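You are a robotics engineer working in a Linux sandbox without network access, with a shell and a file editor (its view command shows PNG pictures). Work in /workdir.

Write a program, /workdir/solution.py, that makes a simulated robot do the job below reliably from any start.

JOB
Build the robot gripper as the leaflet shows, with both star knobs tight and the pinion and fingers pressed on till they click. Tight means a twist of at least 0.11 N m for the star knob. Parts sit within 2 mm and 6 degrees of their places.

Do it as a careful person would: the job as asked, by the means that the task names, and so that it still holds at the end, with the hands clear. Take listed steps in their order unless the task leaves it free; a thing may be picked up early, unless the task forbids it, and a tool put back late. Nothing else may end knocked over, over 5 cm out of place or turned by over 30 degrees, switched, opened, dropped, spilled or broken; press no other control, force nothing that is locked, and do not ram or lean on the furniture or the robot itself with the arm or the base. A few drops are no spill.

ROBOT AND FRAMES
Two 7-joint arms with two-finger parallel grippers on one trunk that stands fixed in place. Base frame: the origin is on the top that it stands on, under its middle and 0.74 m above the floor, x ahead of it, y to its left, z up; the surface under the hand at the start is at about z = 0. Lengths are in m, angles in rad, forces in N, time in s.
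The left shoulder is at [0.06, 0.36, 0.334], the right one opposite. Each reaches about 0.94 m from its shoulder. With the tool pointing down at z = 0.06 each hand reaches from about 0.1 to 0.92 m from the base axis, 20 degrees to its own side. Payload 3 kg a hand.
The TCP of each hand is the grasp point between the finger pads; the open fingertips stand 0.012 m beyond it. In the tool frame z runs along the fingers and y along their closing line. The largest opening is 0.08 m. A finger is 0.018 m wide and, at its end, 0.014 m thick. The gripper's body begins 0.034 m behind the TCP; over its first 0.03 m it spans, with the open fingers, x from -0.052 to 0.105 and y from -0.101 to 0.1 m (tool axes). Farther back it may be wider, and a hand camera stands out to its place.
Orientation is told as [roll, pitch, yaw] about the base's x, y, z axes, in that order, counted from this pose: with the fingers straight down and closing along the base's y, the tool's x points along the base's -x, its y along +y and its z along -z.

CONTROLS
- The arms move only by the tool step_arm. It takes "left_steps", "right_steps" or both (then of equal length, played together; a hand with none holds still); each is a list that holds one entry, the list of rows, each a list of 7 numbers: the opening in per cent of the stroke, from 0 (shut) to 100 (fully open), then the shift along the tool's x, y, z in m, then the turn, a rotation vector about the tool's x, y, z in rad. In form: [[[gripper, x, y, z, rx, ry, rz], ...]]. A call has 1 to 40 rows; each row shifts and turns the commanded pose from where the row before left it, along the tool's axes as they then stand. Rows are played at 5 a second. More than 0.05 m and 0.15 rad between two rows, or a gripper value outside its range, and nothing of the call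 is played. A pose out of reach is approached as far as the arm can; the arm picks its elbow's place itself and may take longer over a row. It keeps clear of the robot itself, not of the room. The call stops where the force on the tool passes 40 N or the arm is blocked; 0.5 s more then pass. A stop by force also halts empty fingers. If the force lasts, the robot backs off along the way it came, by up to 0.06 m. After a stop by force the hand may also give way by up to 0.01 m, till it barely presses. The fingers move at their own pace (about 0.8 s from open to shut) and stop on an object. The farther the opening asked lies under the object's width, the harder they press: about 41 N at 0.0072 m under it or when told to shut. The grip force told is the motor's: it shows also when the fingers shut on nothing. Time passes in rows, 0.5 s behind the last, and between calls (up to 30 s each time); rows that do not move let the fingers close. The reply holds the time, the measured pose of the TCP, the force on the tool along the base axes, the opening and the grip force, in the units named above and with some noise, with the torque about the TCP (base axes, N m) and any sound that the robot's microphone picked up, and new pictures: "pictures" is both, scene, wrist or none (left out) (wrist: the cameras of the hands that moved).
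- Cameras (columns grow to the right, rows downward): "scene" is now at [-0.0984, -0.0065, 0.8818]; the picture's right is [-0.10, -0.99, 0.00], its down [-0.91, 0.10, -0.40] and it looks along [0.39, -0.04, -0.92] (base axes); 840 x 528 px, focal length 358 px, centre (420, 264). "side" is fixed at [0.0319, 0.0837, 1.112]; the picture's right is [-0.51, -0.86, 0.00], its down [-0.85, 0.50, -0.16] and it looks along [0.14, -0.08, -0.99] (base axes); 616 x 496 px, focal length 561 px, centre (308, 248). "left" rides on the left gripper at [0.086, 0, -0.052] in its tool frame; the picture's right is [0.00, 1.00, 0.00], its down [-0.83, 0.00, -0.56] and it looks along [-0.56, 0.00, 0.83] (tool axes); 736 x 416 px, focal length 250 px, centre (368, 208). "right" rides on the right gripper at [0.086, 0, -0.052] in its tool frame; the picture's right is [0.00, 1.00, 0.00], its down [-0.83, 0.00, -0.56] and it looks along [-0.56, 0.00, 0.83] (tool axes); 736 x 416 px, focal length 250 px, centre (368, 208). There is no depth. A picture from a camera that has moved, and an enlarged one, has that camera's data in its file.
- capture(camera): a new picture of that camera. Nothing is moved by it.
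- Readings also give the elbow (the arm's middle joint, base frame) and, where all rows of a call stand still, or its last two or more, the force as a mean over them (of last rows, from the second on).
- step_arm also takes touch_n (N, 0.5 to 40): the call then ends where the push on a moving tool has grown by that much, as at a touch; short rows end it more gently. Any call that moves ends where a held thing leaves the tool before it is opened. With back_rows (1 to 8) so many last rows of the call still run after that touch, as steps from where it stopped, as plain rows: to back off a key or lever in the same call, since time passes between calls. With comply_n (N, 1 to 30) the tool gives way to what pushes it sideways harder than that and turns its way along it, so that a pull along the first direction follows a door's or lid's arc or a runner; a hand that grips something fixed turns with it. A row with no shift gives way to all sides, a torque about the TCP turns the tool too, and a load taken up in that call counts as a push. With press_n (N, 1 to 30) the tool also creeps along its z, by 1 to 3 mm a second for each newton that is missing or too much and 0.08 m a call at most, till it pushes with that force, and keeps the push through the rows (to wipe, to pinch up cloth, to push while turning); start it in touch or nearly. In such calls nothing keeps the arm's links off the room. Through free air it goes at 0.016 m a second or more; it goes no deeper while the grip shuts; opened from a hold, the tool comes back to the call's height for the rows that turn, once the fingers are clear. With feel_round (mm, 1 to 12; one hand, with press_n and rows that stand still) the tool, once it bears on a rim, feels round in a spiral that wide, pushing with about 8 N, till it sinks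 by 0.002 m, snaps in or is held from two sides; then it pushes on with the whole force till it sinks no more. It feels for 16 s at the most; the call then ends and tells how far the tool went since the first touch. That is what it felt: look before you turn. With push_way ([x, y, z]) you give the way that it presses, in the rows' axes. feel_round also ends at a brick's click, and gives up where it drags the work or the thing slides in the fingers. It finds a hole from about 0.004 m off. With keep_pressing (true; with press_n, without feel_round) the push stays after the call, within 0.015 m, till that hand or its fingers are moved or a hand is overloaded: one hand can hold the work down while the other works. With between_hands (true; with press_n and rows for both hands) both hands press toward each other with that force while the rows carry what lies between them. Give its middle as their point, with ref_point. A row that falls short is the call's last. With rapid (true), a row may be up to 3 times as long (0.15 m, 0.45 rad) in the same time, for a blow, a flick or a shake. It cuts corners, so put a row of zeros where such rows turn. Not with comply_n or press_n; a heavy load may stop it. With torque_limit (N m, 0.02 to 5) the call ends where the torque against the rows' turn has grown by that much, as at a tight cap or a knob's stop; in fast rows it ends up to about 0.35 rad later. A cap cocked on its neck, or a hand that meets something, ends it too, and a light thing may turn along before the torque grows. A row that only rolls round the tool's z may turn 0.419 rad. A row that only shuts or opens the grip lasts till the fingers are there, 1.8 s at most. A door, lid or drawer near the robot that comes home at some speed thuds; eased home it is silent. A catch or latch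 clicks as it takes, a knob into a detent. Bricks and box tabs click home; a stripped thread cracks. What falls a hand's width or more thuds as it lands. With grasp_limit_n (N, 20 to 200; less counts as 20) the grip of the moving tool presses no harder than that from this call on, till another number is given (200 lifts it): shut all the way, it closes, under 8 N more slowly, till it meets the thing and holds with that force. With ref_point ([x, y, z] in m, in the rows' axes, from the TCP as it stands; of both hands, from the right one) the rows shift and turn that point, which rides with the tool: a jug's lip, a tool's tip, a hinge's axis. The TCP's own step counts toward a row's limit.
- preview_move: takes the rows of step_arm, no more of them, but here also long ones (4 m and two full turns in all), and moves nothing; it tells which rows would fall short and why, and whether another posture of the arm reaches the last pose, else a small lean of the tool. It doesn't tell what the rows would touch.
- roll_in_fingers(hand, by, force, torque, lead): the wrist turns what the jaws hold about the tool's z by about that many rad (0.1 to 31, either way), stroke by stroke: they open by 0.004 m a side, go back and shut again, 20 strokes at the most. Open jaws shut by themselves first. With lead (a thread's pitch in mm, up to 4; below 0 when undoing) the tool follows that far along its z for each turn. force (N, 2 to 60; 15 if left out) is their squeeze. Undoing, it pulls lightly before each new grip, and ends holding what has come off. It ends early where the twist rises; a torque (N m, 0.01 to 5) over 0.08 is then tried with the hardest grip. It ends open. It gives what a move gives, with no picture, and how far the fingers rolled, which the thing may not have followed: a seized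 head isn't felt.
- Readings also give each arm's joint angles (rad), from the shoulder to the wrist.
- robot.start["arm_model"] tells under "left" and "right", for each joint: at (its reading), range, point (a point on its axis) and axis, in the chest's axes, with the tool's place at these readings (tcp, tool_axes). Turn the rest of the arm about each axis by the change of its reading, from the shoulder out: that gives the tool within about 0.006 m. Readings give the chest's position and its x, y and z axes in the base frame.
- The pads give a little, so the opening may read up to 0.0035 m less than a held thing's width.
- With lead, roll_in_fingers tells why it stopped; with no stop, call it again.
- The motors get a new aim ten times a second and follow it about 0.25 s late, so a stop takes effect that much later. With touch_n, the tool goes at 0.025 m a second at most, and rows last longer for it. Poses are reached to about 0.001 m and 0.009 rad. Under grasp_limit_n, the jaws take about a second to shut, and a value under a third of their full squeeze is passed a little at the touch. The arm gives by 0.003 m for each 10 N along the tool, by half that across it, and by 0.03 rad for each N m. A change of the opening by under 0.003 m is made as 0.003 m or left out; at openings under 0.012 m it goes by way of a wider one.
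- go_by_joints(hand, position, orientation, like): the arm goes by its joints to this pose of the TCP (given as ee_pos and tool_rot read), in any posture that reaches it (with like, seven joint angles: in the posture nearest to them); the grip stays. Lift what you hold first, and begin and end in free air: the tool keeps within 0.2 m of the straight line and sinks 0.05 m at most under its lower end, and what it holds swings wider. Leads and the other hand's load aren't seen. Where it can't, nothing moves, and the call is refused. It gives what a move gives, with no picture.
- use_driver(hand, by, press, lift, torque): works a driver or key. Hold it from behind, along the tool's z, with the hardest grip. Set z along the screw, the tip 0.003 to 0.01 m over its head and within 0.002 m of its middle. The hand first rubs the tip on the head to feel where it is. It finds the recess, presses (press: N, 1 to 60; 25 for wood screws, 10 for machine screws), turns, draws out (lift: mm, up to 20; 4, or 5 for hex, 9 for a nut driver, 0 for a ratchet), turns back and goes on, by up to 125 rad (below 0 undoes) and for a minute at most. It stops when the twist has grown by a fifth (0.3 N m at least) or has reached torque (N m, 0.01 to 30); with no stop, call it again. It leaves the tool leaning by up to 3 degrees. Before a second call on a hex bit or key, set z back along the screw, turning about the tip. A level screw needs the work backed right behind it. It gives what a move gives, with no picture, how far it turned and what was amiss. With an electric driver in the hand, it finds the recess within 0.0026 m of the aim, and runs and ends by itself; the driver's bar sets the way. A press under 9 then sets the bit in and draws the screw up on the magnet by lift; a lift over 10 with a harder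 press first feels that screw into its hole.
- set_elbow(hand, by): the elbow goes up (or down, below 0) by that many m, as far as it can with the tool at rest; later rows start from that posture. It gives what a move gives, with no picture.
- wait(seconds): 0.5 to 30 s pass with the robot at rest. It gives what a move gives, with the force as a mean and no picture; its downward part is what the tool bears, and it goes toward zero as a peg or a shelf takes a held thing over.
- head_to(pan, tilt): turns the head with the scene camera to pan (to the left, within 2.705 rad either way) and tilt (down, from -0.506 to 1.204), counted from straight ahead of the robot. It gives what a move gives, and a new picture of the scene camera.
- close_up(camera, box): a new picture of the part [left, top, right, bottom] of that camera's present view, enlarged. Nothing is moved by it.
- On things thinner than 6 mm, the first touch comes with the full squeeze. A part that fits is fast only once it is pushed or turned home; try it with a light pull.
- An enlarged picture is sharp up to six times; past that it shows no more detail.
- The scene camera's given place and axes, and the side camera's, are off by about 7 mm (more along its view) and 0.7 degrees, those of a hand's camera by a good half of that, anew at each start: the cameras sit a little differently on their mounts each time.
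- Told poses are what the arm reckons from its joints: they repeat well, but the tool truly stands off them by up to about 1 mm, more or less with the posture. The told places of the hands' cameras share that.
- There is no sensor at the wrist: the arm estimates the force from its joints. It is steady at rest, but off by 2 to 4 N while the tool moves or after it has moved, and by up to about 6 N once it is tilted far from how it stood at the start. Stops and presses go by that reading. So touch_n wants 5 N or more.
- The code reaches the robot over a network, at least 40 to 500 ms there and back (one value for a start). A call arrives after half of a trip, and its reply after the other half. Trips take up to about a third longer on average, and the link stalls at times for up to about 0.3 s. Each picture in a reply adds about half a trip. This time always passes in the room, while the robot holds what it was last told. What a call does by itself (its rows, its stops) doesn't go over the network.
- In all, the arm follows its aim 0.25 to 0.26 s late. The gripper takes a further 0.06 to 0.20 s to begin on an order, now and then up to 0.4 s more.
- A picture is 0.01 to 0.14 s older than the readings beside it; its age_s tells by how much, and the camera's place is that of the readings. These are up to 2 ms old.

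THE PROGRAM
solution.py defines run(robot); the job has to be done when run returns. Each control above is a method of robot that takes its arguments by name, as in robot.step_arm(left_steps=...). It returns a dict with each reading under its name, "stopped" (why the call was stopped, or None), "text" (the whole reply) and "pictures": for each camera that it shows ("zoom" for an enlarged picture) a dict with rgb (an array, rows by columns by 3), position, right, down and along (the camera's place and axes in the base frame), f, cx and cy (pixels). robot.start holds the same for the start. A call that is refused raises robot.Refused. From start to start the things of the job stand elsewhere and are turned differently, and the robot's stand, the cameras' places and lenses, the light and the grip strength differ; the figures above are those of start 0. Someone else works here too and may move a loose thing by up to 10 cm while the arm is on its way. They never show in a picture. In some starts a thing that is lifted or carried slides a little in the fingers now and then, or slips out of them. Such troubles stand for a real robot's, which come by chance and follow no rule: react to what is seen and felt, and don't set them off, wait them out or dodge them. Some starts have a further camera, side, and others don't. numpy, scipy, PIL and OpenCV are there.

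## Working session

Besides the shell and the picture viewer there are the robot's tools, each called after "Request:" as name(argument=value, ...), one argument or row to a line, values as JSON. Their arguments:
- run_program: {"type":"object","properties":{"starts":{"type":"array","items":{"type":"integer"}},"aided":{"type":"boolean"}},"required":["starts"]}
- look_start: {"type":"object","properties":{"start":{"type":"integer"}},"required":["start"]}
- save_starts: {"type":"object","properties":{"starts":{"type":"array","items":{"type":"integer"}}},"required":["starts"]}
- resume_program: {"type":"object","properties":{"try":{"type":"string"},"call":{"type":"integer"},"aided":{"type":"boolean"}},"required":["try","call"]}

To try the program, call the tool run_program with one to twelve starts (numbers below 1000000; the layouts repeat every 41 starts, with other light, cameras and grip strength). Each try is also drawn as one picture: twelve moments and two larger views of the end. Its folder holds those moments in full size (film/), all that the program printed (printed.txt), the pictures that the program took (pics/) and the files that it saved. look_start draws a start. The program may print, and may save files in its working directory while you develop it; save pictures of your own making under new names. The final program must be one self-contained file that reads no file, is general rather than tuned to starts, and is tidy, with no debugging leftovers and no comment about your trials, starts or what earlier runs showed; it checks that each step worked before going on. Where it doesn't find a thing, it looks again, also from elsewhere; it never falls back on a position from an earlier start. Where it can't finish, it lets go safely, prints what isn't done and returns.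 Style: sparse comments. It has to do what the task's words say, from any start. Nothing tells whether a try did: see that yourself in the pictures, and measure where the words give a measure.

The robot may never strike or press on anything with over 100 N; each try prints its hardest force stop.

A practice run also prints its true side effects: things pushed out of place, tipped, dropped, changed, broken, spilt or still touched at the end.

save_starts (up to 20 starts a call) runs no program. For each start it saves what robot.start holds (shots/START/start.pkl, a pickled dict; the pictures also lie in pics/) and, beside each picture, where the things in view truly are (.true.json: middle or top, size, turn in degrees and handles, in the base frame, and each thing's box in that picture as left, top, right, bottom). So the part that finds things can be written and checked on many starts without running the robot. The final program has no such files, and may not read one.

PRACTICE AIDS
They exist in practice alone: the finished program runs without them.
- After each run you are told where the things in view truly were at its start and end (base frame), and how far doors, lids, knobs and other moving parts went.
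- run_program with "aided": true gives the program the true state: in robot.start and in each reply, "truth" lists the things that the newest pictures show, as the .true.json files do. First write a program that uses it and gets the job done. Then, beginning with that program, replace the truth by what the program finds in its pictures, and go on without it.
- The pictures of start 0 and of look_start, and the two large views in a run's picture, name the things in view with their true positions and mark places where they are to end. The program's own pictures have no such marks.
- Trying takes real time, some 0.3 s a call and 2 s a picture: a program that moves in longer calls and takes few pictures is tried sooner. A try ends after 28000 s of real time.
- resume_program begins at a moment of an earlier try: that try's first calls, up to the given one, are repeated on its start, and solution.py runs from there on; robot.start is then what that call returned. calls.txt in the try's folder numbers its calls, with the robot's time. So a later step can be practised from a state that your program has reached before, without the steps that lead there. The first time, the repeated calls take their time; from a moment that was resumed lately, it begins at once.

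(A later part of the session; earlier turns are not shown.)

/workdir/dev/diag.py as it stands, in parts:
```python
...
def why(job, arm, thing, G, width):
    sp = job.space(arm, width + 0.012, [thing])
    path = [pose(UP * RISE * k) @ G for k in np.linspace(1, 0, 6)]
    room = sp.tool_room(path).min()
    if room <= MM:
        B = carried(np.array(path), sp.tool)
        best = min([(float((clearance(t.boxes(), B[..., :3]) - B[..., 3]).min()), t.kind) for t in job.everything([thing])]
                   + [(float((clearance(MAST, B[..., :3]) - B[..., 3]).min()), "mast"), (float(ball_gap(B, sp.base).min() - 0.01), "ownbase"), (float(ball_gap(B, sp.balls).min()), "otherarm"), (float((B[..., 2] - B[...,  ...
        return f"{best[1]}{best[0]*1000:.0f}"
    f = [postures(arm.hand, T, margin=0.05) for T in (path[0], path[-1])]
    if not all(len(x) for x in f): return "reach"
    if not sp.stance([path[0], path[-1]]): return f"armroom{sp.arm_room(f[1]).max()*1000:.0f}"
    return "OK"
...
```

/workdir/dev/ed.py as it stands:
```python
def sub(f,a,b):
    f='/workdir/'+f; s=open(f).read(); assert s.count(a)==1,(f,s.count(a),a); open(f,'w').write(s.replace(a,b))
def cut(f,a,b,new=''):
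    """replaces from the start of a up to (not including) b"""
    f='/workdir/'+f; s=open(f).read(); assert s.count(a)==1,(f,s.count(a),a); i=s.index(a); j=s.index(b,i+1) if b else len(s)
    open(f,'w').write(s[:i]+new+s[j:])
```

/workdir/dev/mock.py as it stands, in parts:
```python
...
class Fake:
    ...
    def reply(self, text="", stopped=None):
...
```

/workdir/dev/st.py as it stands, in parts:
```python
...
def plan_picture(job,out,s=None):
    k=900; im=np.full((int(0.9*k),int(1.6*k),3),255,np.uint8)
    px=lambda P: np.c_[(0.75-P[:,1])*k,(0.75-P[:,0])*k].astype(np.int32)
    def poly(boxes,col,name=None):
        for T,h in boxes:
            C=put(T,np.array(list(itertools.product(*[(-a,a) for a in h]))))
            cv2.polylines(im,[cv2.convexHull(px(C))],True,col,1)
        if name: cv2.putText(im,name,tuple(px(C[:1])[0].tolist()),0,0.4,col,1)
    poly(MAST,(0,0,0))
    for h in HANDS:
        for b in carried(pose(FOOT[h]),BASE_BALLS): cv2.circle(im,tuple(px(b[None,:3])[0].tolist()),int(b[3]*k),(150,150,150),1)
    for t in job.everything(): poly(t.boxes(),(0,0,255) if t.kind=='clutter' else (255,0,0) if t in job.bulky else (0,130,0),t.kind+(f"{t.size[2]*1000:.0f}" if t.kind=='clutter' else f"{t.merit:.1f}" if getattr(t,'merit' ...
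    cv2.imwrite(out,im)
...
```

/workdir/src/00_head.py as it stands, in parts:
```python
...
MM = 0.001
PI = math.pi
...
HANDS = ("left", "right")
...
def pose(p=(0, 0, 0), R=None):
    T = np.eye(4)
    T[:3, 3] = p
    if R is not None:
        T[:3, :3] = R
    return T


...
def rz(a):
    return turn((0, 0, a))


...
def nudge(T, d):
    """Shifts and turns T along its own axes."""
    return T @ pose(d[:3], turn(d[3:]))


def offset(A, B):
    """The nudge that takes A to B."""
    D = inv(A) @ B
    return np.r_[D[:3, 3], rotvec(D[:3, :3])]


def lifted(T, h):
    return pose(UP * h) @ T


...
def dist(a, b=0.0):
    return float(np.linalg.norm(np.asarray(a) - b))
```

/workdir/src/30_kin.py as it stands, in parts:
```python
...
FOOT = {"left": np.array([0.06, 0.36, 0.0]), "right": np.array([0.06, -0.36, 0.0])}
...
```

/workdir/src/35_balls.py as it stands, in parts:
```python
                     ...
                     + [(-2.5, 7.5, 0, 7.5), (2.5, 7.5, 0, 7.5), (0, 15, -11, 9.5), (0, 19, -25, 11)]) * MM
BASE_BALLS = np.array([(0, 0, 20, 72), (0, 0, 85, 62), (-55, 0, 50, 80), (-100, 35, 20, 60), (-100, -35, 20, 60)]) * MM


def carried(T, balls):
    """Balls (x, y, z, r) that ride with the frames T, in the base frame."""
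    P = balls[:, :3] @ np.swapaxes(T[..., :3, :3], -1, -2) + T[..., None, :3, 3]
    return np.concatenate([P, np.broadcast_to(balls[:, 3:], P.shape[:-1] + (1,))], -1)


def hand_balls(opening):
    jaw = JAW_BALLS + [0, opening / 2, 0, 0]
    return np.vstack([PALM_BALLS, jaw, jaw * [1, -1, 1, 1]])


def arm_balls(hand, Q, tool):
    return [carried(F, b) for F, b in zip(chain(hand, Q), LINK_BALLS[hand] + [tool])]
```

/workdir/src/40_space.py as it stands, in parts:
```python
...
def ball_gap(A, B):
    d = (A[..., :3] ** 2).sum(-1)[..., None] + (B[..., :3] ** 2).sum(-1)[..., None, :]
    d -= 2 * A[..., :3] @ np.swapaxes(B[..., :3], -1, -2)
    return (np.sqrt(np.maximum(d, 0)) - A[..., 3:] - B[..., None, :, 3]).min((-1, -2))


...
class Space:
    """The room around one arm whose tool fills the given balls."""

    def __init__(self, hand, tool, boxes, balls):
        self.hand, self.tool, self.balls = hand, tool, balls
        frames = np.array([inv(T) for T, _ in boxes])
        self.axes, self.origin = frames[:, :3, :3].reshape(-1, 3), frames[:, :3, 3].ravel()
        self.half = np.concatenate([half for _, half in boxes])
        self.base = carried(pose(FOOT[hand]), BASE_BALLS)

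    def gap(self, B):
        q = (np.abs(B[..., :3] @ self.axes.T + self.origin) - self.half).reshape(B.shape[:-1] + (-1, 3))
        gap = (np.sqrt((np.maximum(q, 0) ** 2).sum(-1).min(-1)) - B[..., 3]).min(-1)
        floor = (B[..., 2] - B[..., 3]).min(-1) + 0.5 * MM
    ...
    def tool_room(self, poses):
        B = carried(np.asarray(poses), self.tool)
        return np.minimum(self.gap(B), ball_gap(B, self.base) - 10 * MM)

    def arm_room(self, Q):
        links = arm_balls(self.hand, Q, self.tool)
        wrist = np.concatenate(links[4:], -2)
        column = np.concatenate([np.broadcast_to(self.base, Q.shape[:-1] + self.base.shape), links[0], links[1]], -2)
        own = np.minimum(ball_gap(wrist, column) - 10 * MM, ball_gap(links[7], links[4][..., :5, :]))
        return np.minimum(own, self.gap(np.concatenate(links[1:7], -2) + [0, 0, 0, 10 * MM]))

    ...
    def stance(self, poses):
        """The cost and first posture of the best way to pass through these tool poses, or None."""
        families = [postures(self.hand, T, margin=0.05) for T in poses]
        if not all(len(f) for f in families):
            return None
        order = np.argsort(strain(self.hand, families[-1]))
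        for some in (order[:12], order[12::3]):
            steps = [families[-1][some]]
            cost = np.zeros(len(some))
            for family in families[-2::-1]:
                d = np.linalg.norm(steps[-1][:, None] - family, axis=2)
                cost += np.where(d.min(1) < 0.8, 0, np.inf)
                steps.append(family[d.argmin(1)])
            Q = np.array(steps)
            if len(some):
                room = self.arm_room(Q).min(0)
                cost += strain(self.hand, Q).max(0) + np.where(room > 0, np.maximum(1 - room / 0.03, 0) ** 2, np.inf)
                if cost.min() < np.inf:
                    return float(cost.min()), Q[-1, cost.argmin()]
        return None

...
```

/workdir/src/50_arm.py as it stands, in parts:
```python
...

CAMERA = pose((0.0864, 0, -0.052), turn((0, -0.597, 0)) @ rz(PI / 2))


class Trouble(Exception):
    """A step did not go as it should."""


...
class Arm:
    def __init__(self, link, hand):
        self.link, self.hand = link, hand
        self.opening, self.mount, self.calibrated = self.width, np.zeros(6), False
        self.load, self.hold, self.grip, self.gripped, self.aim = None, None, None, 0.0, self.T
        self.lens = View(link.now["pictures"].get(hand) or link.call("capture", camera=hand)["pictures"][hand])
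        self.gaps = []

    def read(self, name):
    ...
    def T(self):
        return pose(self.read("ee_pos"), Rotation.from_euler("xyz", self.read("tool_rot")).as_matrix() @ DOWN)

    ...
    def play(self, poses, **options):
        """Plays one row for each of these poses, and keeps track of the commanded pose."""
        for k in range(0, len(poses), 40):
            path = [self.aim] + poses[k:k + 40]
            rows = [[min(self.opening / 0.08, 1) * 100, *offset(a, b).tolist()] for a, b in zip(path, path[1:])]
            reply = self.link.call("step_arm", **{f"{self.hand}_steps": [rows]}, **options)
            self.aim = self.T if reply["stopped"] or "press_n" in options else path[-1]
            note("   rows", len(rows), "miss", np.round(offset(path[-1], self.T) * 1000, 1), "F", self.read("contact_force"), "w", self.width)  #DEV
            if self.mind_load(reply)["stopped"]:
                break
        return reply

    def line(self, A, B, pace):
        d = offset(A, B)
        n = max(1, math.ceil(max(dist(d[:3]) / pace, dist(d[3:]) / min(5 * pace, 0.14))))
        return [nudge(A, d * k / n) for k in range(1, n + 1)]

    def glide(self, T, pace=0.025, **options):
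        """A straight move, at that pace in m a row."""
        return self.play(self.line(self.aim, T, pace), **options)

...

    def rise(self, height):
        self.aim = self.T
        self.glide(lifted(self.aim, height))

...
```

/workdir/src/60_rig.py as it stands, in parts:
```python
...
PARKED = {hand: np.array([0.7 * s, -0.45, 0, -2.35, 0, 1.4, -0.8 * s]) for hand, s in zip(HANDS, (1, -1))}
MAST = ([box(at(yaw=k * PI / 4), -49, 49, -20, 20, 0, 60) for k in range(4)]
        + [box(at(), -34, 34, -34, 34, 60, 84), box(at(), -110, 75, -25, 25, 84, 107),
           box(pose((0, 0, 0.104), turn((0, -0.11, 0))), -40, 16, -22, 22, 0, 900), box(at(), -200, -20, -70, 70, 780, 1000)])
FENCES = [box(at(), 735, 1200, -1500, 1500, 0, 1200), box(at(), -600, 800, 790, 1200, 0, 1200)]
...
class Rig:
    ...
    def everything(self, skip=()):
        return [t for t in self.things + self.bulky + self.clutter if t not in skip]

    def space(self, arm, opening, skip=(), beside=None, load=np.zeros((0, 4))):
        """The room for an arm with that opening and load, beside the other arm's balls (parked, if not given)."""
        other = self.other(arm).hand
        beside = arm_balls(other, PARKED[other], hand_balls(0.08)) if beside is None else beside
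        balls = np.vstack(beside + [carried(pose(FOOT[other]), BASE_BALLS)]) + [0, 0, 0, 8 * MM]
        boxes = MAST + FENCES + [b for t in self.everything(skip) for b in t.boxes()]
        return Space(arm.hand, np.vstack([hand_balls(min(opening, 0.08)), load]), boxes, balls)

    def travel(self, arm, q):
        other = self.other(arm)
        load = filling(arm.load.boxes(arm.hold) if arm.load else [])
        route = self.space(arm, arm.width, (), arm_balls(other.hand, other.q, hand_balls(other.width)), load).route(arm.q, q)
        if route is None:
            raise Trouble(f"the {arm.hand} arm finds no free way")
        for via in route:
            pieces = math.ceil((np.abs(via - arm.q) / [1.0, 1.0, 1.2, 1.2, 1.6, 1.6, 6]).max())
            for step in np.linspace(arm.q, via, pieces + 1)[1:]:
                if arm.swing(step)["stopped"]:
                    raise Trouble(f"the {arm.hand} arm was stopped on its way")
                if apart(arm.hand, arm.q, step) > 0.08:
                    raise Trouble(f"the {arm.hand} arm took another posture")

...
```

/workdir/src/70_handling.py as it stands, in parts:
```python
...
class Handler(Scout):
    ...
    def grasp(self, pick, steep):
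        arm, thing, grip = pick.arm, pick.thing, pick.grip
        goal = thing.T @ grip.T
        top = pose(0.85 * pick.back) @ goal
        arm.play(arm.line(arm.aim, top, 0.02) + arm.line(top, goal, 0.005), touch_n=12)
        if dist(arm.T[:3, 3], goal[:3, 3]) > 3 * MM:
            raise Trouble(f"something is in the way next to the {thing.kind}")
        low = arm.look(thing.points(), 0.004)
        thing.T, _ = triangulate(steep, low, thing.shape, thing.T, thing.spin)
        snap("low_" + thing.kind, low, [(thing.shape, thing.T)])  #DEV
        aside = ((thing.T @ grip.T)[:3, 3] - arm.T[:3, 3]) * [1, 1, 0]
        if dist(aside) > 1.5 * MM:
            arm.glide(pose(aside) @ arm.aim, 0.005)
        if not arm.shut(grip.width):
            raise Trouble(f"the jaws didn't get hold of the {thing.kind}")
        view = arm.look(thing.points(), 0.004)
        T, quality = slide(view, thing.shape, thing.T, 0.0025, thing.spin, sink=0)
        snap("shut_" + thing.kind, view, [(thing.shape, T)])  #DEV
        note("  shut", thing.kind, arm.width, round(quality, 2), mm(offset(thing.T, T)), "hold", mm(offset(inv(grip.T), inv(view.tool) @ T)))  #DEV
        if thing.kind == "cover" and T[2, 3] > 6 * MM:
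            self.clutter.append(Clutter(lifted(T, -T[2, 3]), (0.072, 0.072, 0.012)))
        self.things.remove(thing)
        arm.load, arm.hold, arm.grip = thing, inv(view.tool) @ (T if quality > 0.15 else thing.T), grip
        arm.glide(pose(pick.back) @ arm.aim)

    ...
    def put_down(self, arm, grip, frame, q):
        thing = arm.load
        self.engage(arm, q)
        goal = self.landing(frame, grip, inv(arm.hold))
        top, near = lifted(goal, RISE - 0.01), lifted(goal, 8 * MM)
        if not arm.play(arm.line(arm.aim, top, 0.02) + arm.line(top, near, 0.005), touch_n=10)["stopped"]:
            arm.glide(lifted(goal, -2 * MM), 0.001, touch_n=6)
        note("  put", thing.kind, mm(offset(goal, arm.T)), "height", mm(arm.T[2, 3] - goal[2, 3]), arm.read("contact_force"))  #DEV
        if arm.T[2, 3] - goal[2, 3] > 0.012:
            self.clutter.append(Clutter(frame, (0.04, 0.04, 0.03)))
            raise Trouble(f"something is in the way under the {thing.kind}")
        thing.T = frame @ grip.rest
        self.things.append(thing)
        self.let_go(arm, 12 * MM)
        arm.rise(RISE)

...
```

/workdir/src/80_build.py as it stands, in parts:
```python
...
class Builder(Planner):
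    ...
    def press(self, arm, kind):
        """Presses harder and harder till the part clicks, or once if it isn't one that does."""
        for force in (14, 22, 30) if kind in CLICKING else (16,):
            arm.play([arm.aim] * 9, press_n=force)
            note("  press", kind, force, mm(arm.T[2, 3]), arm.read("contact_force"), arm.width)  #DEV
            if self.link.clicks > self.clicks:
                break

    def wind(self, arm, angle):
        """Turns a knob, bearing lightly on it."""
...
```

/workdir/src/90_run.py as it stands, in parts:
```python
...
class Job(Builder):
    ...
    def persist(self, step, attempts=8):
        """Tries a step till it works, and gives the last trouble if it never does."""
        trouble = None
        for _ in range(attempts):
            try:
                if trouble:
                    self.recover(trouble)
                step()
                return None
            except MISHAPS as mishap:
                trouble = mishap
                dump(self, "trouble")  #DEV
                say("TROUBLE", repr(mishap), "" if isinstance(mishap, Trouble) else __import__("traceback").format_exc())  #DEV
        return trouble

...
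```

```bash
cd /workdir && python - <<'E'
import sys; sys.path.insert(0,'dev')
from ed import *
sub('src/35_balls.py', "BASE_BALLS = np.array([(0, 0, 20, 72), (0, 0, 85, 62), (-55, 0, 50, 80), (-100, 35, 20, 60), (-100, -35, 20, 60)]) * MM\n",
 "# The room that the robot keeps free around each arm's foot.\nBASE_BALLS = {hand: np.array([(62, y, z, 99) for z in (20, 65, 107)] + [(-10, y, 40, 110)]) * MM\n              for hand, y in zip(HANDS, (354.5, -354.5))}\n")
sub('src/40_space.py', '''    """The room around one arm whose tool fills the given balls."""

    def __init__(self, hand, tool, boxes, balls):
        self.hand, self.tool, self.balls = hand, tool, balls
''', '''    """The room around one arm whose tool fills the given balls, and has to stay away from the barred poses."""

    def __init__(self, hand, tool, boxes, balls, barred):
        self.hand, self.tool, self.balls, self.barred = hand, tool, balls, barred
''')
sub('src/40_space.py', "self.base = carried(pose(FOOT[hand]), BASE_BALLS)", "self.base = BASE_BALLS[hand]")
sub('src/40_space.py', "ball_gap(B, self.base) - 10 * MM)", "ball_gap(B, self.base))")
cut('src/40_space.py', "        column = np.concatenate([np.broadcast_to", "        return np.minimum(own,", '''        own = np.min([ball_gap(wrist, self.base), ball_gap(wrist, np.concatenate(links[:2], -2)) - 25 * MM,
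                      ball_gap(links[7], links[4][..., :5, :])], 0)
''')
sub('src/40_space.py', '''        if not all(len(f) for f in families):
            return None
''', '''        gaps = [offset(T, B) for T in poses for B in self.barred]
        if not all(len(f) for f in families) or any(dist(d[:3]) < 0.015 and dist(d[3:]) < 0.25 for d in gaps):
            return None
''')
cut('src/60_rig.py', "    def space(self, arm", "    def travel", '''    def space(self, arm, opening, skip=(), beside=None, load=np.zeros((0, 4))):
        """The room for an arm with that opening and load, beside the other arm's balls (parked, if not given)."""
        other = self.other(arm).hand
        beside = arm_balls(other, PARKED[other], hand_balls(0.08)) if beside is None else beside
        balls = np.vstack([np.vstack(beside) + [0, 0, 0, 25 * MM], BASE_BALLS[other]])
        boxes = MAST + FENCES + [b for t in self.everything(skip) for b in t.boxes()]
        return Space(arm.hand, np.vstack([hand_balls(min(opening, 0.08)), load]), boxes, balls, arm.barred)

''')
sub('src/50_arm.py', "        self.gaps = []\n", "        self.gaps, self.barred = [], []\n")
sub('src/50_arm.py', '''            self.aim = self.T if reply["stopped"] or "press_n" in options else path[-1]
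''', '''            short = "out of reach" in reply["text"]
            self.aim = self.T if reply["stopped"] or short else path[-1]
            if short:
                self.barred.append(poses[-1])
            elif "press_n" in options and not reply["stopped"]:
                self.aim = nudge(self.aim, (0, 0, offset(self.aim, self.T)[2] + GIVE * options["press_n"], 0, 0, 0))
''')
sub('src/50_arm.py', "class Trouble(Exception):", "GIVE = 0.35 * MM\n\n\nclass Trouble(Exception):") 
sub('src/50_arm.py', "@ rz(PI / 2))\n\n\nGIVE", "@ rz(PI / 2))\nGIVE")
sub('src/50_arm.py', '''    def rise(self, height):
''', '''    def ease(self):
        """Takes the push off after a press."""
        self.glide(nudge(self.aim, (0, 0, offset(self.aim, self.T)[2], 0, 0, 0)))

    def rise(self, height):
''')
sub('src/70_handling.py', '''        if dist(arm.T[:3, 3], goal[:3, 3]) > 3 * MM:
''', '''        if dist(arm.T[:3, 3], goal[:3, 3]) > 3 * MM:
            arm.barred.append(goal)
''')
sub('src/70_handling.py', '''        if not arm.play(arm.line(arm.aim, top, 0.02) + arm.line(top, near, 0.005), touch_n=10)["stopped"]:
            arm.glide(lifted(goal, -2 * MM), 0.001, touch_n=6)
''', '''        arm.play(arm.line(arm.aim, top, 0.02) + arm.line(top, near, 0.005), touch_n=10)
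        arm.glide(lifted(goal, -2 * MM), 0.001, touch_n=6)
''')
sub('src/80_build.py', '''            if self.link.clicks > self.clicks:
                break
''', '''            if self.link.clicks > self.clicks:
                break
        arm.ease()
''')
sub('src/90_run.py', '''        trouble = None
        for _ in range(attempts):
''', '''        trouble = None
        for arm in self.arms:
            arm.barred = []
        for _ in range(attempts):
''')
for f in ('dev/st.py',):
    sub(f, "carried(pose(FOOT[h]),BASE_BALLS)", "BASE_BALLS[h]")
sub('dev/diag.py', "ball_gap(B, sp.base).min() - 0.01", "ball_gap(B, sp.base).min()")
E
grep -n "BASE_BALLS" src/*.py dev/*.py | grep -v "^dev/t3[3-7]" | cut -c1-140; grep -h -A3 "press pinion\|press finger\|press tip" runs/024_start9/log.txt | cut -c1-170 | head -50
```

```text
src/35_balls.py:24:BASE_BALLS = {hand: np.array([(62, y, z, 99) for z in (20, 65, 107)] + [(-10, y, 40, 110)]) * MM
src/40_space.py:51:        self.base = BASE_BALLS[hand]
src/60_rig.py:75:        balls = np.vstack([np.vstack(beside) + [0, 0, 0, 25 * MM], BASE_BALLS[other]])
dev/st.py:20:        for b in BASE_BALLS[h]: cv2.circle(im,tuple(px(b[None,:3])[0].tolist()),int(b[3]*k),(150,150,150),1)
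dev/t19.py:17:    B=np.vstack([np.vstack(arm_balls(h,Q[h],hand_balls(0.08))+[carried(pose(FOOT[h]),BASE_BALLS)]) for h in HANDS]+[filling(MA
[80 t144]   press pinion 14 53.3 [-0.9 -3.8 14.5] 0.0252
[81 t146]    rows 9 miss [-0.1 -0.3  3.   0.   0.   2. ] F [ 0.2 -6.8 21.4] w 0.0252
[81 t146]   press pinion 22 50.3 [ 0.2 -6.8 21.4] 0.0252
[82 t149]       > step_arm {'press_n': 30} heard: snap
[82 t149]    rows 9 miss [ 0.   0.1  0.4  6.  -0.  -2. ] F [-4.7 -7.1 30.3] w 0.0252
[82 t149]   press pinion 30 49.9 [-4.7 -7.1 30.3] 0.0252
[83 t151]       > step_arm {} heard: pop
[83 t151]    rows 2 miss [ 0.1 -0.  -0.7 -2.  -0.   0. ] F [ 1.3 -0.4  0.2] w 0.0342
[84 t153]    rows 3 miss [-0.6  1.3 10.   2.   0.  -0. ] F [1.  0.6 0.4] w 0.0342
--
[433 t766]   press finger 14 82.9 [ 0.4  0.1 12.5] 0.0139
[434 t768]       > step_arm {'press_n': 22} heard: snap
[434 t768]    rows 9 miss [-0.2  0.9  1.  -2.   2.  -0. ] F [-0.1  2.7 22.7] w 0.0139
[434 t768]   press finger 22 81.9 [-0.1  2.7 22.7] 0.0139
[435 t771]    rows 2 miss [ 0.1 -0.1 -0.3 -2.  -2.   0. ] F [-0.9 -2.8  0.6] w 0.022
[436 t772]    rows 3 miss [ 0.8 -1.4  7.9 -0.  -0.  -2. ] F [-0.4 -1.7  0.4] w 0.022
[437 t772] identify body left [np.float64(0.57)] [-0.1 -0.9  0. ] up [0. 0. 1.] z -0.3
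--
[469 t845]   press finger 14 82.6 [-1.  -0.6 16. ] 0.0139
[470 t847]       > step_arm {'press_n': 22} heard: snap
[470 t847]    rows 9 miss [-0.1 -0.3  0.7  4.   2.   3. ] F [-2.   1.5 22.5] w 0.0139
[470 t847]   press finger 22 81.9 [-2.   1.5 22.5] 0.0139
[471 t850]    rows 2 miss [-0.  -0.1 -0.3  0.   0.   0. ] F [-0.5 -2.4  0.9] w 0.022
[472 t851]    rows 3 miss [ 1.5 -0.9  8.1  8.  -2.  -0. ] F [-1.5 -2.6 -1. ] w 0.022
[473 t851] identify body left [np.float64(0.57)] [ 0.  -0.  -0.3] up [0. 0. 1.] z -0.4
--
[490 t884]   press tip 16 107.3 [-1.  -1.8 16.9] 0.0142
[491 t886]    rows 2 miss [ 0.   0.1 -0.1  0.   0.   0. ] F [-1.7 -2.2  0.2] w 0.0232
[492 t887]    rows 3 miss [ 1.8  0.1  6.5 -9.   0.  -0. ] F [-0.5 -1.8 -0.3] w 0.0232
[493 t887] identify body left [np.float64(0.44)] [-0.3 -0.2  0.5] up [0. 0. 1.] z 0.5
--
[509 t918]   press tip 16 107.3 [-2.   1.2 15.6] 0.0142
[510 t919]    rows 2 miss [ 0.   0.1 -0.   0.   0.   0. ] F [-0.5 -1.5  0.5] w 0.0232
[511 t921]    rows 3 miss [ 1.1 -0.5  4.6  0.   0.   0. ] F [ 0.3 -3.  -1.6] w 0.0232
[512 t921] identify body left [np.float64(0.43)] [-0.2  0.   0.2] up [0. 0. 1.] z 0.3
```

```bash
cd /workdir && ls && wc -l src/* && cat build.py && cat src/80_build.py
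```

```text
build.py
dev
mont2.py
montage.py
old
pics
runs
shots
solution.py
src
start0
truth.py
v
    85 src/00_head.py
   119 src/10_shape.py
   123 src/15_parts.py
   173 src/20_fit.py
   211 src/25_find.py
    68 src/30_kin.py
    40 src/35_balls.py
   156 src/40_space.py
   176 src/50_arm.py
   114 src/60_rig.py
   210 src/65_scout.py
   237 src/70_handling.py
   109 src/75_plan.py
   242 src/80_build.py
    88 src/90_run.py
  2151 total
"""build.py [final] [extra files]: concatenates src into solution.py"""
import glob, sys
final = 'final' in sys.argv
text = ''.join(open(f).read() for f in sorted(glob.glob('/workdir/src/[0-9]*.py')))
if final:
    text = ''.join(l for l in text.splitlines(True) if '#DEV' not in l)
else:
    text += open('/workdir/dev/hooks.py').read()
    for f in sys.argv[1:]:
        text += '\n\n' + open(f).read()
compile(text, 'solution.py', 'exec')
open('/workdir/solution.py', 'w').write(text)
print(len(text.splitlines()), 'lines')


# ---------------------------------------------------------------- building

PECKS = [(0, 0), (1.2, 0), (-1.2, 0), (0, 1.2), (0, -1.2), (2.4, 0), (-2.4, 0)]
CLICKING = ("pinion", "finger")
LEAD = 0.8 * MM / (2 * PI)


class Builder(Planner):
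    def __init__(self, robot):
        super().__init__(robot)
        self.clicks, self.slides = 0, 0

    def find_body(self, near=None):
        if not self.loose("body"):
            self.search("body", near)
        found = max(self.loose("body"), key=lambda t: t.merit)
        self.body = self.body or found
        self.body.T, self.body.source = found.T, found.source
        self.things = [t for t in self.things if t is not found] + [self.body]

    def prepare(self):
        """Finds the kit, and sees to it that the body stands where both hands can work on it."""
        if not self.body:
            self.survey()
            self.find_body()
        self.calibrate(min(self.arms, key=lambda arm: dist(FOOT[arm.hand], self.body.middle)))
        for _ in range(3):
            cost = self.site_cost(self.body.T)
            say("site", self.body.middle, round(heading(self.body.T), 2), cost)  #DEV
            if cost is not None:
                break
            self.move_body()
        for arm in self.arms:
            self.calibrate(arm)

    def see_body(self, arm):
        """Measures the body anew, and gives the picture; it has to be about where the hand was sent for."""
        before = self.body.T
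        view = self.identify(arm, self.body)
        moved = offset(before, self.body.T)
        if dist(moved[:3]) > 0.02 or dist(moved[3:]) > 0.3:
            raise Trouble("the body has moved")
        return view

    def measure(self, view, n, ranges):
        """Where a picture shows the part of step n, in the body's frame, and how well."""
        body, screens = self.body, view.screens
        kind, seat = body.members[n]
        view.screens = screens + [(SHAPES[k], body.T @ S) for m, (k, S) in enumerate(body.members) if m != n]
        T, quality = locate(view, SHAPES[kind], body.T @ seat, ranges, 2 * np.array(ranges))
        snap("member_" + kind, view, [(SHAPES[kind], T)])  #DEV
        note("  member", kind, round(quality, 2), mm(offset(body.T @ STEPS[n].seat, T)))  #DEV
        view.screens = screens
        return inv(body.T) @ T, quality

    def line_up(self, arm, n):
        """Brings a held part just over its seat, and gives the seat."""
        body, (kind, _, parent) = self.body, STEPS[n]
        way = self.way_in(n, body.T, arm, arm.grip)
        if not way:
            raise Trouble(f"the {arm.hand} hand can't get to the {kind}'s seat")
        self.engage(arm, way.q)
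        steep, seat = self.see_body(arm), way.seat
        if parent:
            S, quality = self.measure(steep, parent, (0.003, 0.002, 0, 0, 0, 0))
            S = S if quality > 0.25 else body.members[parent][1]
            seat = pose((S - STEPS[parent].seat)[:3, 3] * [1, 1, 0]) @ seat
        if arm.settle(lifted(body.T @ seat, (FITS[kind].meets + 5) * MM) @ inv(arm.hold), 0.005, touch_n=12)["stopped"]:
            raise Trouble(f"the {kind} met something over its seat")
        if self.has_slid(arm) and self.slides < 2:
            self.slides += 1
            raise Trouble(f"the {kind} slid in the jaws")
        if kind != "cover":
            low = arm.look(body.points(), 0.0)
            body.T, _ = triangulate(steep, low, body.shape, body.T, body.spin)
            snap("near_" + kind, low, [(body.shape, body.T)])  #DEV
        return seat

    def sink(self, arm, seat):
        """Lowers the held part into its seat; where it catches, tries again a little to the side."""
        kind = arm.load.kind
        fit, goal = FITS[kind], self.body.T @ seat @ inv(arm.hold)
        for x, y in PECKS:
            aim = goal @ at(x, y)
            arm.settle(lifted(aim, (fit.meets + 2) * MM))
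            arm.glide(lifted(aim, fit.lowest * MM), np.clip(fit.meets / 16, 0.7, 1.5) * MM, touch_n=fit.touch)
            note("  in", kind, x, y, mm(offset(self.body.T @ seat, arm.T @ arm.hold)), arm.read("contact_force"))  #DEV
            if arm.T[2, 3] - goal[2, 3] < fit.inside * MM:
                return
        raise Trouble(f"the {kind} doesn't go in")

    def press(self, arm, kind):
        """Presses harder and harder till the part clicks, or once if it isn't one that does."""
        for force in (14, 22, 30) if kind in CLICKING else (16,):
            arm.play([arm.aim] * 9, press_n=force)
            note("  press", kind, force, mm(arm.T[2, 3]), arm.read("contact_force"), arm.width)  #DEV
            if self.link.clicks > self.clicks:
                break
        arm.ease()

    def wind(self, arm, angle):
        """Turns a knob, bearing lightly on it."""
        arm.glide(lifted(arm.aim, -1.5 * MM))
        arm.roll(angle)

    def roll_range(self, arm, n):
        return self.space(arm, 0.027, self.used_by(n)).free_roll(arm.q)

    def mount(self, n):
        kind, self.clicks = STEPS[n].kind, self.link.clicks
        arm = self.fetch(n)
        seat = self.line_up(arm, n)
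        self.sink(arm, seat)
        self.body.set_member(n, kind, lifted(seat, 4.5 * MM * (kind == "knob")))
        arm.load, self.slides = None, 0
        if kind == "knob":
            self.wind(arm, self.roll_range(arm, n)[1])
        elif kind in CLICKING + ("tip",):
            self.press(arm, kind)
        self.let_go(arm, 8 * MM)
        arm.rise(RISE)

    def inspect(self, n, limit):
        """Tells whether the part of step n lies less than limit over its seat, looking from elsewhere if need be."""
        body, (kind, seat, _) = self.body, STEPS[n]
        P, seen = put(body.T @ seat, SHAPES[kind].middle), False
        spin = {"spacer": 0, "knob": PI / 6, "pinion": 0.1}.get(kind, 0.03)
        near = [arm for arm in self.arms if dist(arm.T[:3, 3], P + UP * RISE) < 0.06]
        for arm in itertools.chain(near, self.hover(P, 0.1, 2)):
            S, quality = self.measure(self.identify(arm, body), n, (0.002, 0.002, 0.005, 0, 0, spin))
            seen |= quality > 0.25
            if quality > 0.25 and S[2, 3] - seat[2, 3] < limit and dist(S[:2, 3], seat[:2, 3]) < 3 * MM:
                if kind == "knob":
                    body.set_member(n, kind, pose((*seat[:2, 3], S[2, 3]), S[:3, :3]))
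                return True
        if not seen and n == len(body.members) - 1:
            body.drop_member()
            raise Lost(f"the {kind} isn't in its seat", kind, P * [1, 1, 0])
        return False

    def go_over(self, n, grips):
        """Brings an empty hand over a seat, and gives its way and its picture of the body."""
        ways = self.ways_in(n, self.body.T, grips)
        if not ways:
            self.move_body()
            raise Trouble(f"no hand got to the {STEPS[n].kind}")
        way = min(ways, key=lambda way: way.cost)
        way.arm.jaws(0.027)
        self.engage(way.arm, way.q)
        return way, self.see_body(way.arm)

    def thumb(self, n):
        """Presses a part home with the shut fingertips."""
        kind = STEPS[n].kind
        (_, arm, grip, seat, _), _ = self.go_over(n, THUMBS[kind])
        arm.shut(0.0)
        goal = self.body.T @ pose(self.body.members[n][1][:3, 3], seat[:3, :3]) @ grip.T
        if not arm.glide(lifted(goal, FITS[kind].inside * MM + 0.004), 0.005, touch_n=12)["stopped"]:
            arm.glide(lifted(goal, -4 * MM), 0.001, touch_n=8)
            self.press(arm, kind)
            if kind in CLICKING and self.link.clicks == self.clicks:
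                arm.glide(lifted(arm.T, -0.016), 0.0015, touch_n=39)
        arm.rise(RISE)
        arm.jaws(0.04)

    def fit(self, n):
        """Does step n, or what is left of it, and checks it."""
        kind = STEPS[n].kind
        if len(self.body.members) == n:
            self.mount(n)
        limit = {"knob": 8, "pinion": 4}.get(kind, 2.2) * MM

        def home():
            return self.inspect(n, limit) and (kind not in CLICKING or self.link.clicks > self.clicks)

        if not home():
            if kind in THUMBS:
                self.thumb(n)
            if kind not in THUMBS or not home():
                raise Trouble(f"the {kind} doesn't go home")

    def follow(self, arm, n, turns=(0,)):
        """Measures the body, which may have turned about a knob by one of these angles, and gives the picture."""
        body, seat = self.body, STEPS[n].seat
        view, shape = arm.look(body.points(), 0.0), merged([(body.shape, inv(seat))])
        T, quality = max((locate(view, shape, body.T @ seat @ at(yaw=-a), (0.002, 0.002, 0, 0, 0, 0.06),
                                 (0.003, 0.003, 0, 0, 0, 0.1), keep=1) for a in turns), key=lambda f: f[1])
        snap("follow", view, [(shape, T)])  #DEV
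        note("  follow", round(quality, 2), mm(offset(body.T @ seat, T)), "tcp", mm(offset(T, arm.T)[:3]), "q7", round(arm.q[6], 2), arm.read("contact_force"), arm.read("ft_torque"), arm.width, [(t["centre"][2], t["yaw"]) for t in _S["truth"] if t["name"] in ("star knob", "gripper body") and t["centre"][2] > 0.02])  #DEV
        if quality < 0.15:
            raise Trouble("the body was lost from sight")
        body.T = T @ inv(seat)
        return view

    def clinch(self, arm, n, angle):
        """Turns a knob bit by bit, and tells whether it came tight.

        Pressed on the table this hard, the body turns along only at well over the twist that is asked for."""
        start = heading(self.body.T)
        arm.play([arm.aim] * 6, press_n=20)
        for _ in range(min(int(angle / 0.25), 9)):
            arm.roll(0.25, 0.13, press_n=20)
            self.follow(arm, n, (0, 0.12, 0.24))
            if wrap(start - heading(self.body.T)) > 0.08:
                return True
        return False

    def stroke(self, arm, n, axis):
        """Takes a new grip on the knob under the hand and turns it; tells whether it is tight."""
        seat = STEPS[n].seat
        self.body.set_member(n, "knob", self.measure(self.follow(arm, n), n, (0, 0, 0.003, 0, 0, PI / 6))[0])
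        knob = self.body.T @ self.body.members[n][1]
        height = self.body.members[n][1][2, 3] - seat[2, 3]
        back, forth = self.roll_range(arm, n)
        back += (heading(arm.aim) - heading(knob) - back) % (PI / 3)
        arm.roll(back)
        goal = pose(axis + UP * (max(height, 0) + 18 * MM), rz(heading(arm.aim) + PI) @ DOWN)
        if arm.settle(goal, 0.005, touch_n=15)["stopped"] or not arm.shut(0.02):
            raise Trouble("the jaws don't get round the knob")
        loose, tight = (height - 0.7 * MM) / LEAD, False
        if loose > 1:
            self.wind(arm, min(loose, forth - back))
        else:
            tight = self.clinch(arm, n, forth - back)
        arm.aim = arm.T
        arm.jaws(0.027)
        arm.glide(pose(axis + UP * 35 * MM, arm.aim[:3, :3]))
        return tight

    def tighten(self, n):
        body, (way, steep) = self.body, self.go_over(n, FITS["knob"].grips)
        arm = way.arm
        if arm.glide(lifted(body.T @ way.seat @ way.grip.T, 18 * MM), 0.005, touch_n=12)["stopped"]:
            raise Trouble("something is in the way over the knob")
        body.T, _ = triangulate(steep, arm.look(body.points(), 0.0), body.shape, body.T, body.spin)
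        axis = (body.T @ way.seat)[:3, 3]
        tight = any(self.stroke(arm, n, axis) for _ in range(24))
        arm.rise(RISE - 0.015)
        if not tight or not self.inspect(n, 1.5 * MM):
            raise Trouble("the knob doesn't come down tight on the cover")
```

```bash
cd /workdir && cat src/50_arm.py src/90_run.py
```

```text
# ---------------------------------------------------------------- driving an arm

CAMERA = pose((0.0864, 0, -0.052), turn((0, -0.597, 0)) @ rz(PI / 2))
GIVE = 0.35 * MM


class Trouble(Exception):
    """A step did not go as it should."""


class Lost(Trouble):
    """A part is not where it should be; it was last near that place."""

    def __init__(self, message, kind, place):
        super().__init__(message)
        self.kind, self.place = kind, place


class Link:
    """The robot and its latest readings."""

    def __init__(self, robot):
        self.robot, self.now, self.clicks = robot, robot.start, 0

    def call(self, control, **arguments):
        try:
            reply = getattr(self.robot, control)(**arguments)
        except self.robot.Refused as refusal:
            note("REFUSED", control, str(refusal))  #DEV
            raise Trouble(f"{control} was refused ({refusal})") from None
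        if "left_ee_pos" in reply:
            self.now = reply
        heard = [line for line in reply["text"].splitlines() if line.startswith("heard")]
        self.clicks += any("snap" in line or "click" in line for line in heard)
        trace(control, arguments, reply)  #DEV
        return reply

    def zoom(self, camera, corner, size):
        return self.call("close_up", camera=camera, box=[*corner.tolist(), *(corner + size).tolist()])["pictures"]["zoom"]


class Arm:
    def __init__(self, link, hand):
        self.link, self.hand = link, hand
        self.opening, self.mount, self.calibrated = self.width, np.zeros(6), False
        self.load, self.hold, self.grip, self.gripped, self.aim = None, None, None, 0.0, self.T
        self.lens = View(link.now["pictures"].get(hand) or link.call("capture", camera=hand)["pictures"][hand])
        self.gaps, self.barred = [], []

    def read(self, name):
        return np.array(self.link.now[f"{self.hand}_{name}"], float)

    @property
    def T(self):
        return pose(self.read("ee_pos"), Rotation.from_euler("xyz", self.read("tool_rot")).as_matrix() @ DOWN)

    @property
    def q(self):
        return SIGN[self.hand] * self.read("joint angles") + ZERO[self.hand]

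    @property
    def width(self):
        return float(self.read("grip_width"))

    def mind_load(self, reply):
        if self.load and self.opening == 0 and ("left the tool" in (reply["stopped"] or "") or self.width < self.gripped / 2):
            kind, self.load = self.load.kind, None
            raise Lost(f"the {kind} slipped out of the {self.hand} hand", kind, self.T[:3, 3] * [1, 1, 0])
        return reply

    def play(self, poses, **options):
        """Plays one row for each of these poses, and keeps track of the commanded pose."""
        for k in range(0, len(poses), 40):
            path = [self.aim] + poses[k:k + 40]
            rows = [[min(self.opening / 0.08, 1) * 100, *offset(a, b).tolist()] for a, b in zip(path, path[1:])]
            reply = self.link.call("step_arm", **{f"{self.hand}_steps": [rows]}, **options)
            short = "out of reach" in reply["text"]
            self.aim = self.T if reply["stopped"] or short else path[-1]
            if short:
                self.barred.append(poses[-1])
            elif "press_n" in options and not reply["stopped"]:
                self.aim = nudge(self.aim, (0, 0, offset(self.aim, self.T)[2] + GIVE * options["press_n"], 0, 0, 0))
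            note("   rows", len(rows), "miss", np.round(offset(path[-1], self.T) * 1000, 1), "F", self.read("contact_force"), "w", self.width)  #DEV
            if self.mind_load(reply)["stopped"]:
                break
        return reply

    def line(self, A, B, pace):
        d = offset(A, B)
        n = max(1, math.ceil(max(dist(d[:3]) / pace, dist(d[3:]) / min(5 * pace, 0.14))))
        return [nudge(A, d * k / n) for k in range(1, n + 1)]

    def glide(self, T, pace=0.025, **options):
        """A straight move, at that pace in m a row."""
        return self.play(self.line(self.aim, T, pace), **options)

    def settle(self, T, pace=0.015, **options):
        """A straight move whose last row is large enough to get past the arm's dead band."""
        near = nudge(lifted(T, 1.5 * MM), (0, 0, 0, 0, 0, 0.012))
        return self.play(self.line(self.aim, near, pace) + [near, T], **options)

    def jaws(self, opening):
        self.opening = opening = min(opening, 0.08)
        for _ in range(4):
            if abs(self.width - opening) < 3 * MM:
                return
            self.play([self.aim] * 2)
        raise Trouble(f"the {self.hand} jaws don't open")

    def shut(self, width):
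        """Shuts the jaws, and tells whether they hold something of that width."""
        self.opening, before = 0.0, 1.0
        for _ in range(3):
            self.play([self.aim] * 2)
            if self.width < width + 2.5 * MM or self.width > before - MM:
                break
            before = self.width
        self.gripped = self.width
        return -3.6 * MM < self.width - width < 2.5 * MM

    def roll(self, angle, pace=0.4, **options):
        """Turns the hand about its own axis, clockwise as seen from behind."""
        angles = np.linspace(0, angle, 2 + int(abs(angle) / pace))[1:]
        if self.play([self.aim @ at(yaw=a) for a in angles], **options)["stopped"]:
            raise Trouble(f"the {self.hand} hand was stopped as it turned")

    def ease(self):
        """Takes the push off after a press."""
        self.glide(nudge(self.aim, (0, 0, offset(self.aim, self.T)[2], 0, 0, 0)))

    def rise(self, height):
        self.aim = self.T
        self.glide(lifted(self.aim, height))

    def swing(self, q):
        T = chain(self.hand, q)[7]
        try:
            reply = self.link.call("go_by_joints", hand=self.hand, position=T[:3, 3].tolist(),
                                   orientation=Rotation.from_matrix(T[:3, :3] @ DOWN).as_euler("xyz").tolist(),
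                                   like=((q - ZERO[self.hand]) * SIGN[self.hand]).tolist())
        except Trouble:
            note("   by rows", np.round(self.q, 2), np.round(q, 2))  #DEV
            path = [self.aim, *chain(self.hand, np.linspace(self.q, q, 11)[1:])[7]]
            return self.play([S for A, B in zip(path, path[1:]) for S in self.line(A, B, 0.025)])
        self.aim = self.T if reply["stopped"] else T
        note("   swing", self.hand, np.round(q, 2), "miss", np.round(np.abs(self.q - q).max(), 3), np.round(dist(self.T[:3, 3], T[:3, 3]) * 1000, 1), reply["stopped"] or "")  #DEV
        return self.mind_load(reply)

    def screens(self, T):
        """The jaws and what they hold, with the tool at T."""
        jaws = [(JAW, T @ pose(R=rz(a)) @ pose((0, self.width / 2, 0))) for a in (0, PI)]
        return jaws + ([(self.load.shape, T @ self.hold)] if self.load else [])

    def view(self, picture):
        """The told places of camera and tool disagree by a constant, which is taken out here."""
        self.gaps.append(picture["position"] - (self.T @ CAMERA)[:3, 3])
        view = View(dict(picture, position=picture["position"] - np.median(self.gaps, 0)), self.mount)
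        view.tool = view.told @ inv(CAMERA)
        view.screens = self.screens(view.tool)
        return view

    def wide(self):
        return self.view(self.link.call("capture", camera=self.hand)["pictures"][self.hand])

    def look(self, points, margin=0.004):
        """An enlarged picture of these points."""
        lens = self.lens
        lens.told = self.T @ CAMERA
        lens.remount(self.mount)
        uv = np.clip(lens.project(points), 0, lens.size)
        extent = uv.max(0) - uv.min(0) + 2 * margin * lens.scale(np.mean(points, 0))
        size = np.round(lens.size * np.clip((extent / lens.size).max(), 1 / 6, 1)).astype(int)
        corner = np.clip((uv.max(0) + uv.min(0) - size) / 2, 0, lens.size - size).astype(int)
        return self.view(self.link.zoom(self.hand, corner, size))


# ---------------------------------------------------------------- the whole job

MISHAPS = (Trouble, ValueError, ArithmeticError, IndexError, cv2.error)


class Job(Builder):
    def back_off(self):
        """Opens the jaws that carry nothing, and lifts the hands out of the work."""
        for arm in self.arms:
            arm.aim = arm.T
            if not arm.load and arm.opening == 0:
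                arm.jaws(arm.width + 0.008)
            load = filling(arm.load.boxes(arm.hold) if arm.load else [])
            if arm.T[2, 3] < 0.2 and self.space(arm, arm.width, load=load).tool_room(arm.T) < 0.02:
                arm.rise(RISE)

    def recover(self, trouble):
        place = getattr(trouble, "place", None)
        self.back_off()
        if self.body and self.body not in self.things + [arm.load for arm in self.arms]:
            self.find_body(place)
        elif place is not None:
            self.search(trouble.kind, place)
        elif self.body:
            self.glance(min(self.arms, key=lambda arm: arm.T[2, 3]), clutter=True)
        for arm in self.arms:
            if arm.load:
                self.put_aside(arm)

    def persist(self, step, attempts=8):
        """Tries a step till it works, and gives the last trouble if it never does."""
        trouble = None
        for arm in self.arms:
            arm.barred = []
        for _ in range(attempts):
            try:
                if trouble:
                    self.recover(trouble)
                step()
                return None
            except MISHAPS as mishap:
                trouble = mishap
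                dump(self, "trouble")  #DEV
                say("TROUBLE", repr(mishap), "" if isinstance(mishap, Trouble) else __import__("traceback").format_exc())  #DEV
        return trouble

    def withdraw(self):
        """Leaves both hands empty and away from the work."""
        self.back_off()
        for arm in self.arms:
            if arm.load:
                self.put_aside(arm)
        for arm in sorted(self.arms, key=lambda arm: -arm.T[2, 3]):
            self.park(arm)

    def set_down_here(self):
        for arm in self.arms:
            if arm.load:
                arm.glide(lifted(arm.T, -arm.T[2, 3]), 0.004, touch_n=8)
                self.let_go(arm, 0.012)
                arm.rise(RISE)

    def tasks(self):
        found = [("finding the kit", self.prepare)]
        for n, step in enumerate(STEPS[1:], 1):
            found.append((f"fitting a {step.kind}", partial(self.fit, n)))
            if step.kind == "knob":
                found.append(("tightening a knob", partial(self.tighten, n)))
        return found


def run(robot):
    job = Job(robot)
    tasks = job.tasks()
    tasks = resumed(job, tasks)  #DEV
    for k, (name, step) in enumerate(tasks):
        checkpoint(job, name, len(tasks) - k)  #DEV
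        trouble = job.persist(step)
        if trouble:
            print(f"Stopped, since {trouble}. Not done: {', '.join(name for name, _ in tasks[k:])}.")
            break
    else:
        print("The gripper is built.")
    if job.persist(job.withdraw, 2):
        job.persist(job.set_down_here, 1)
        print("The arms could not be parked.")
```

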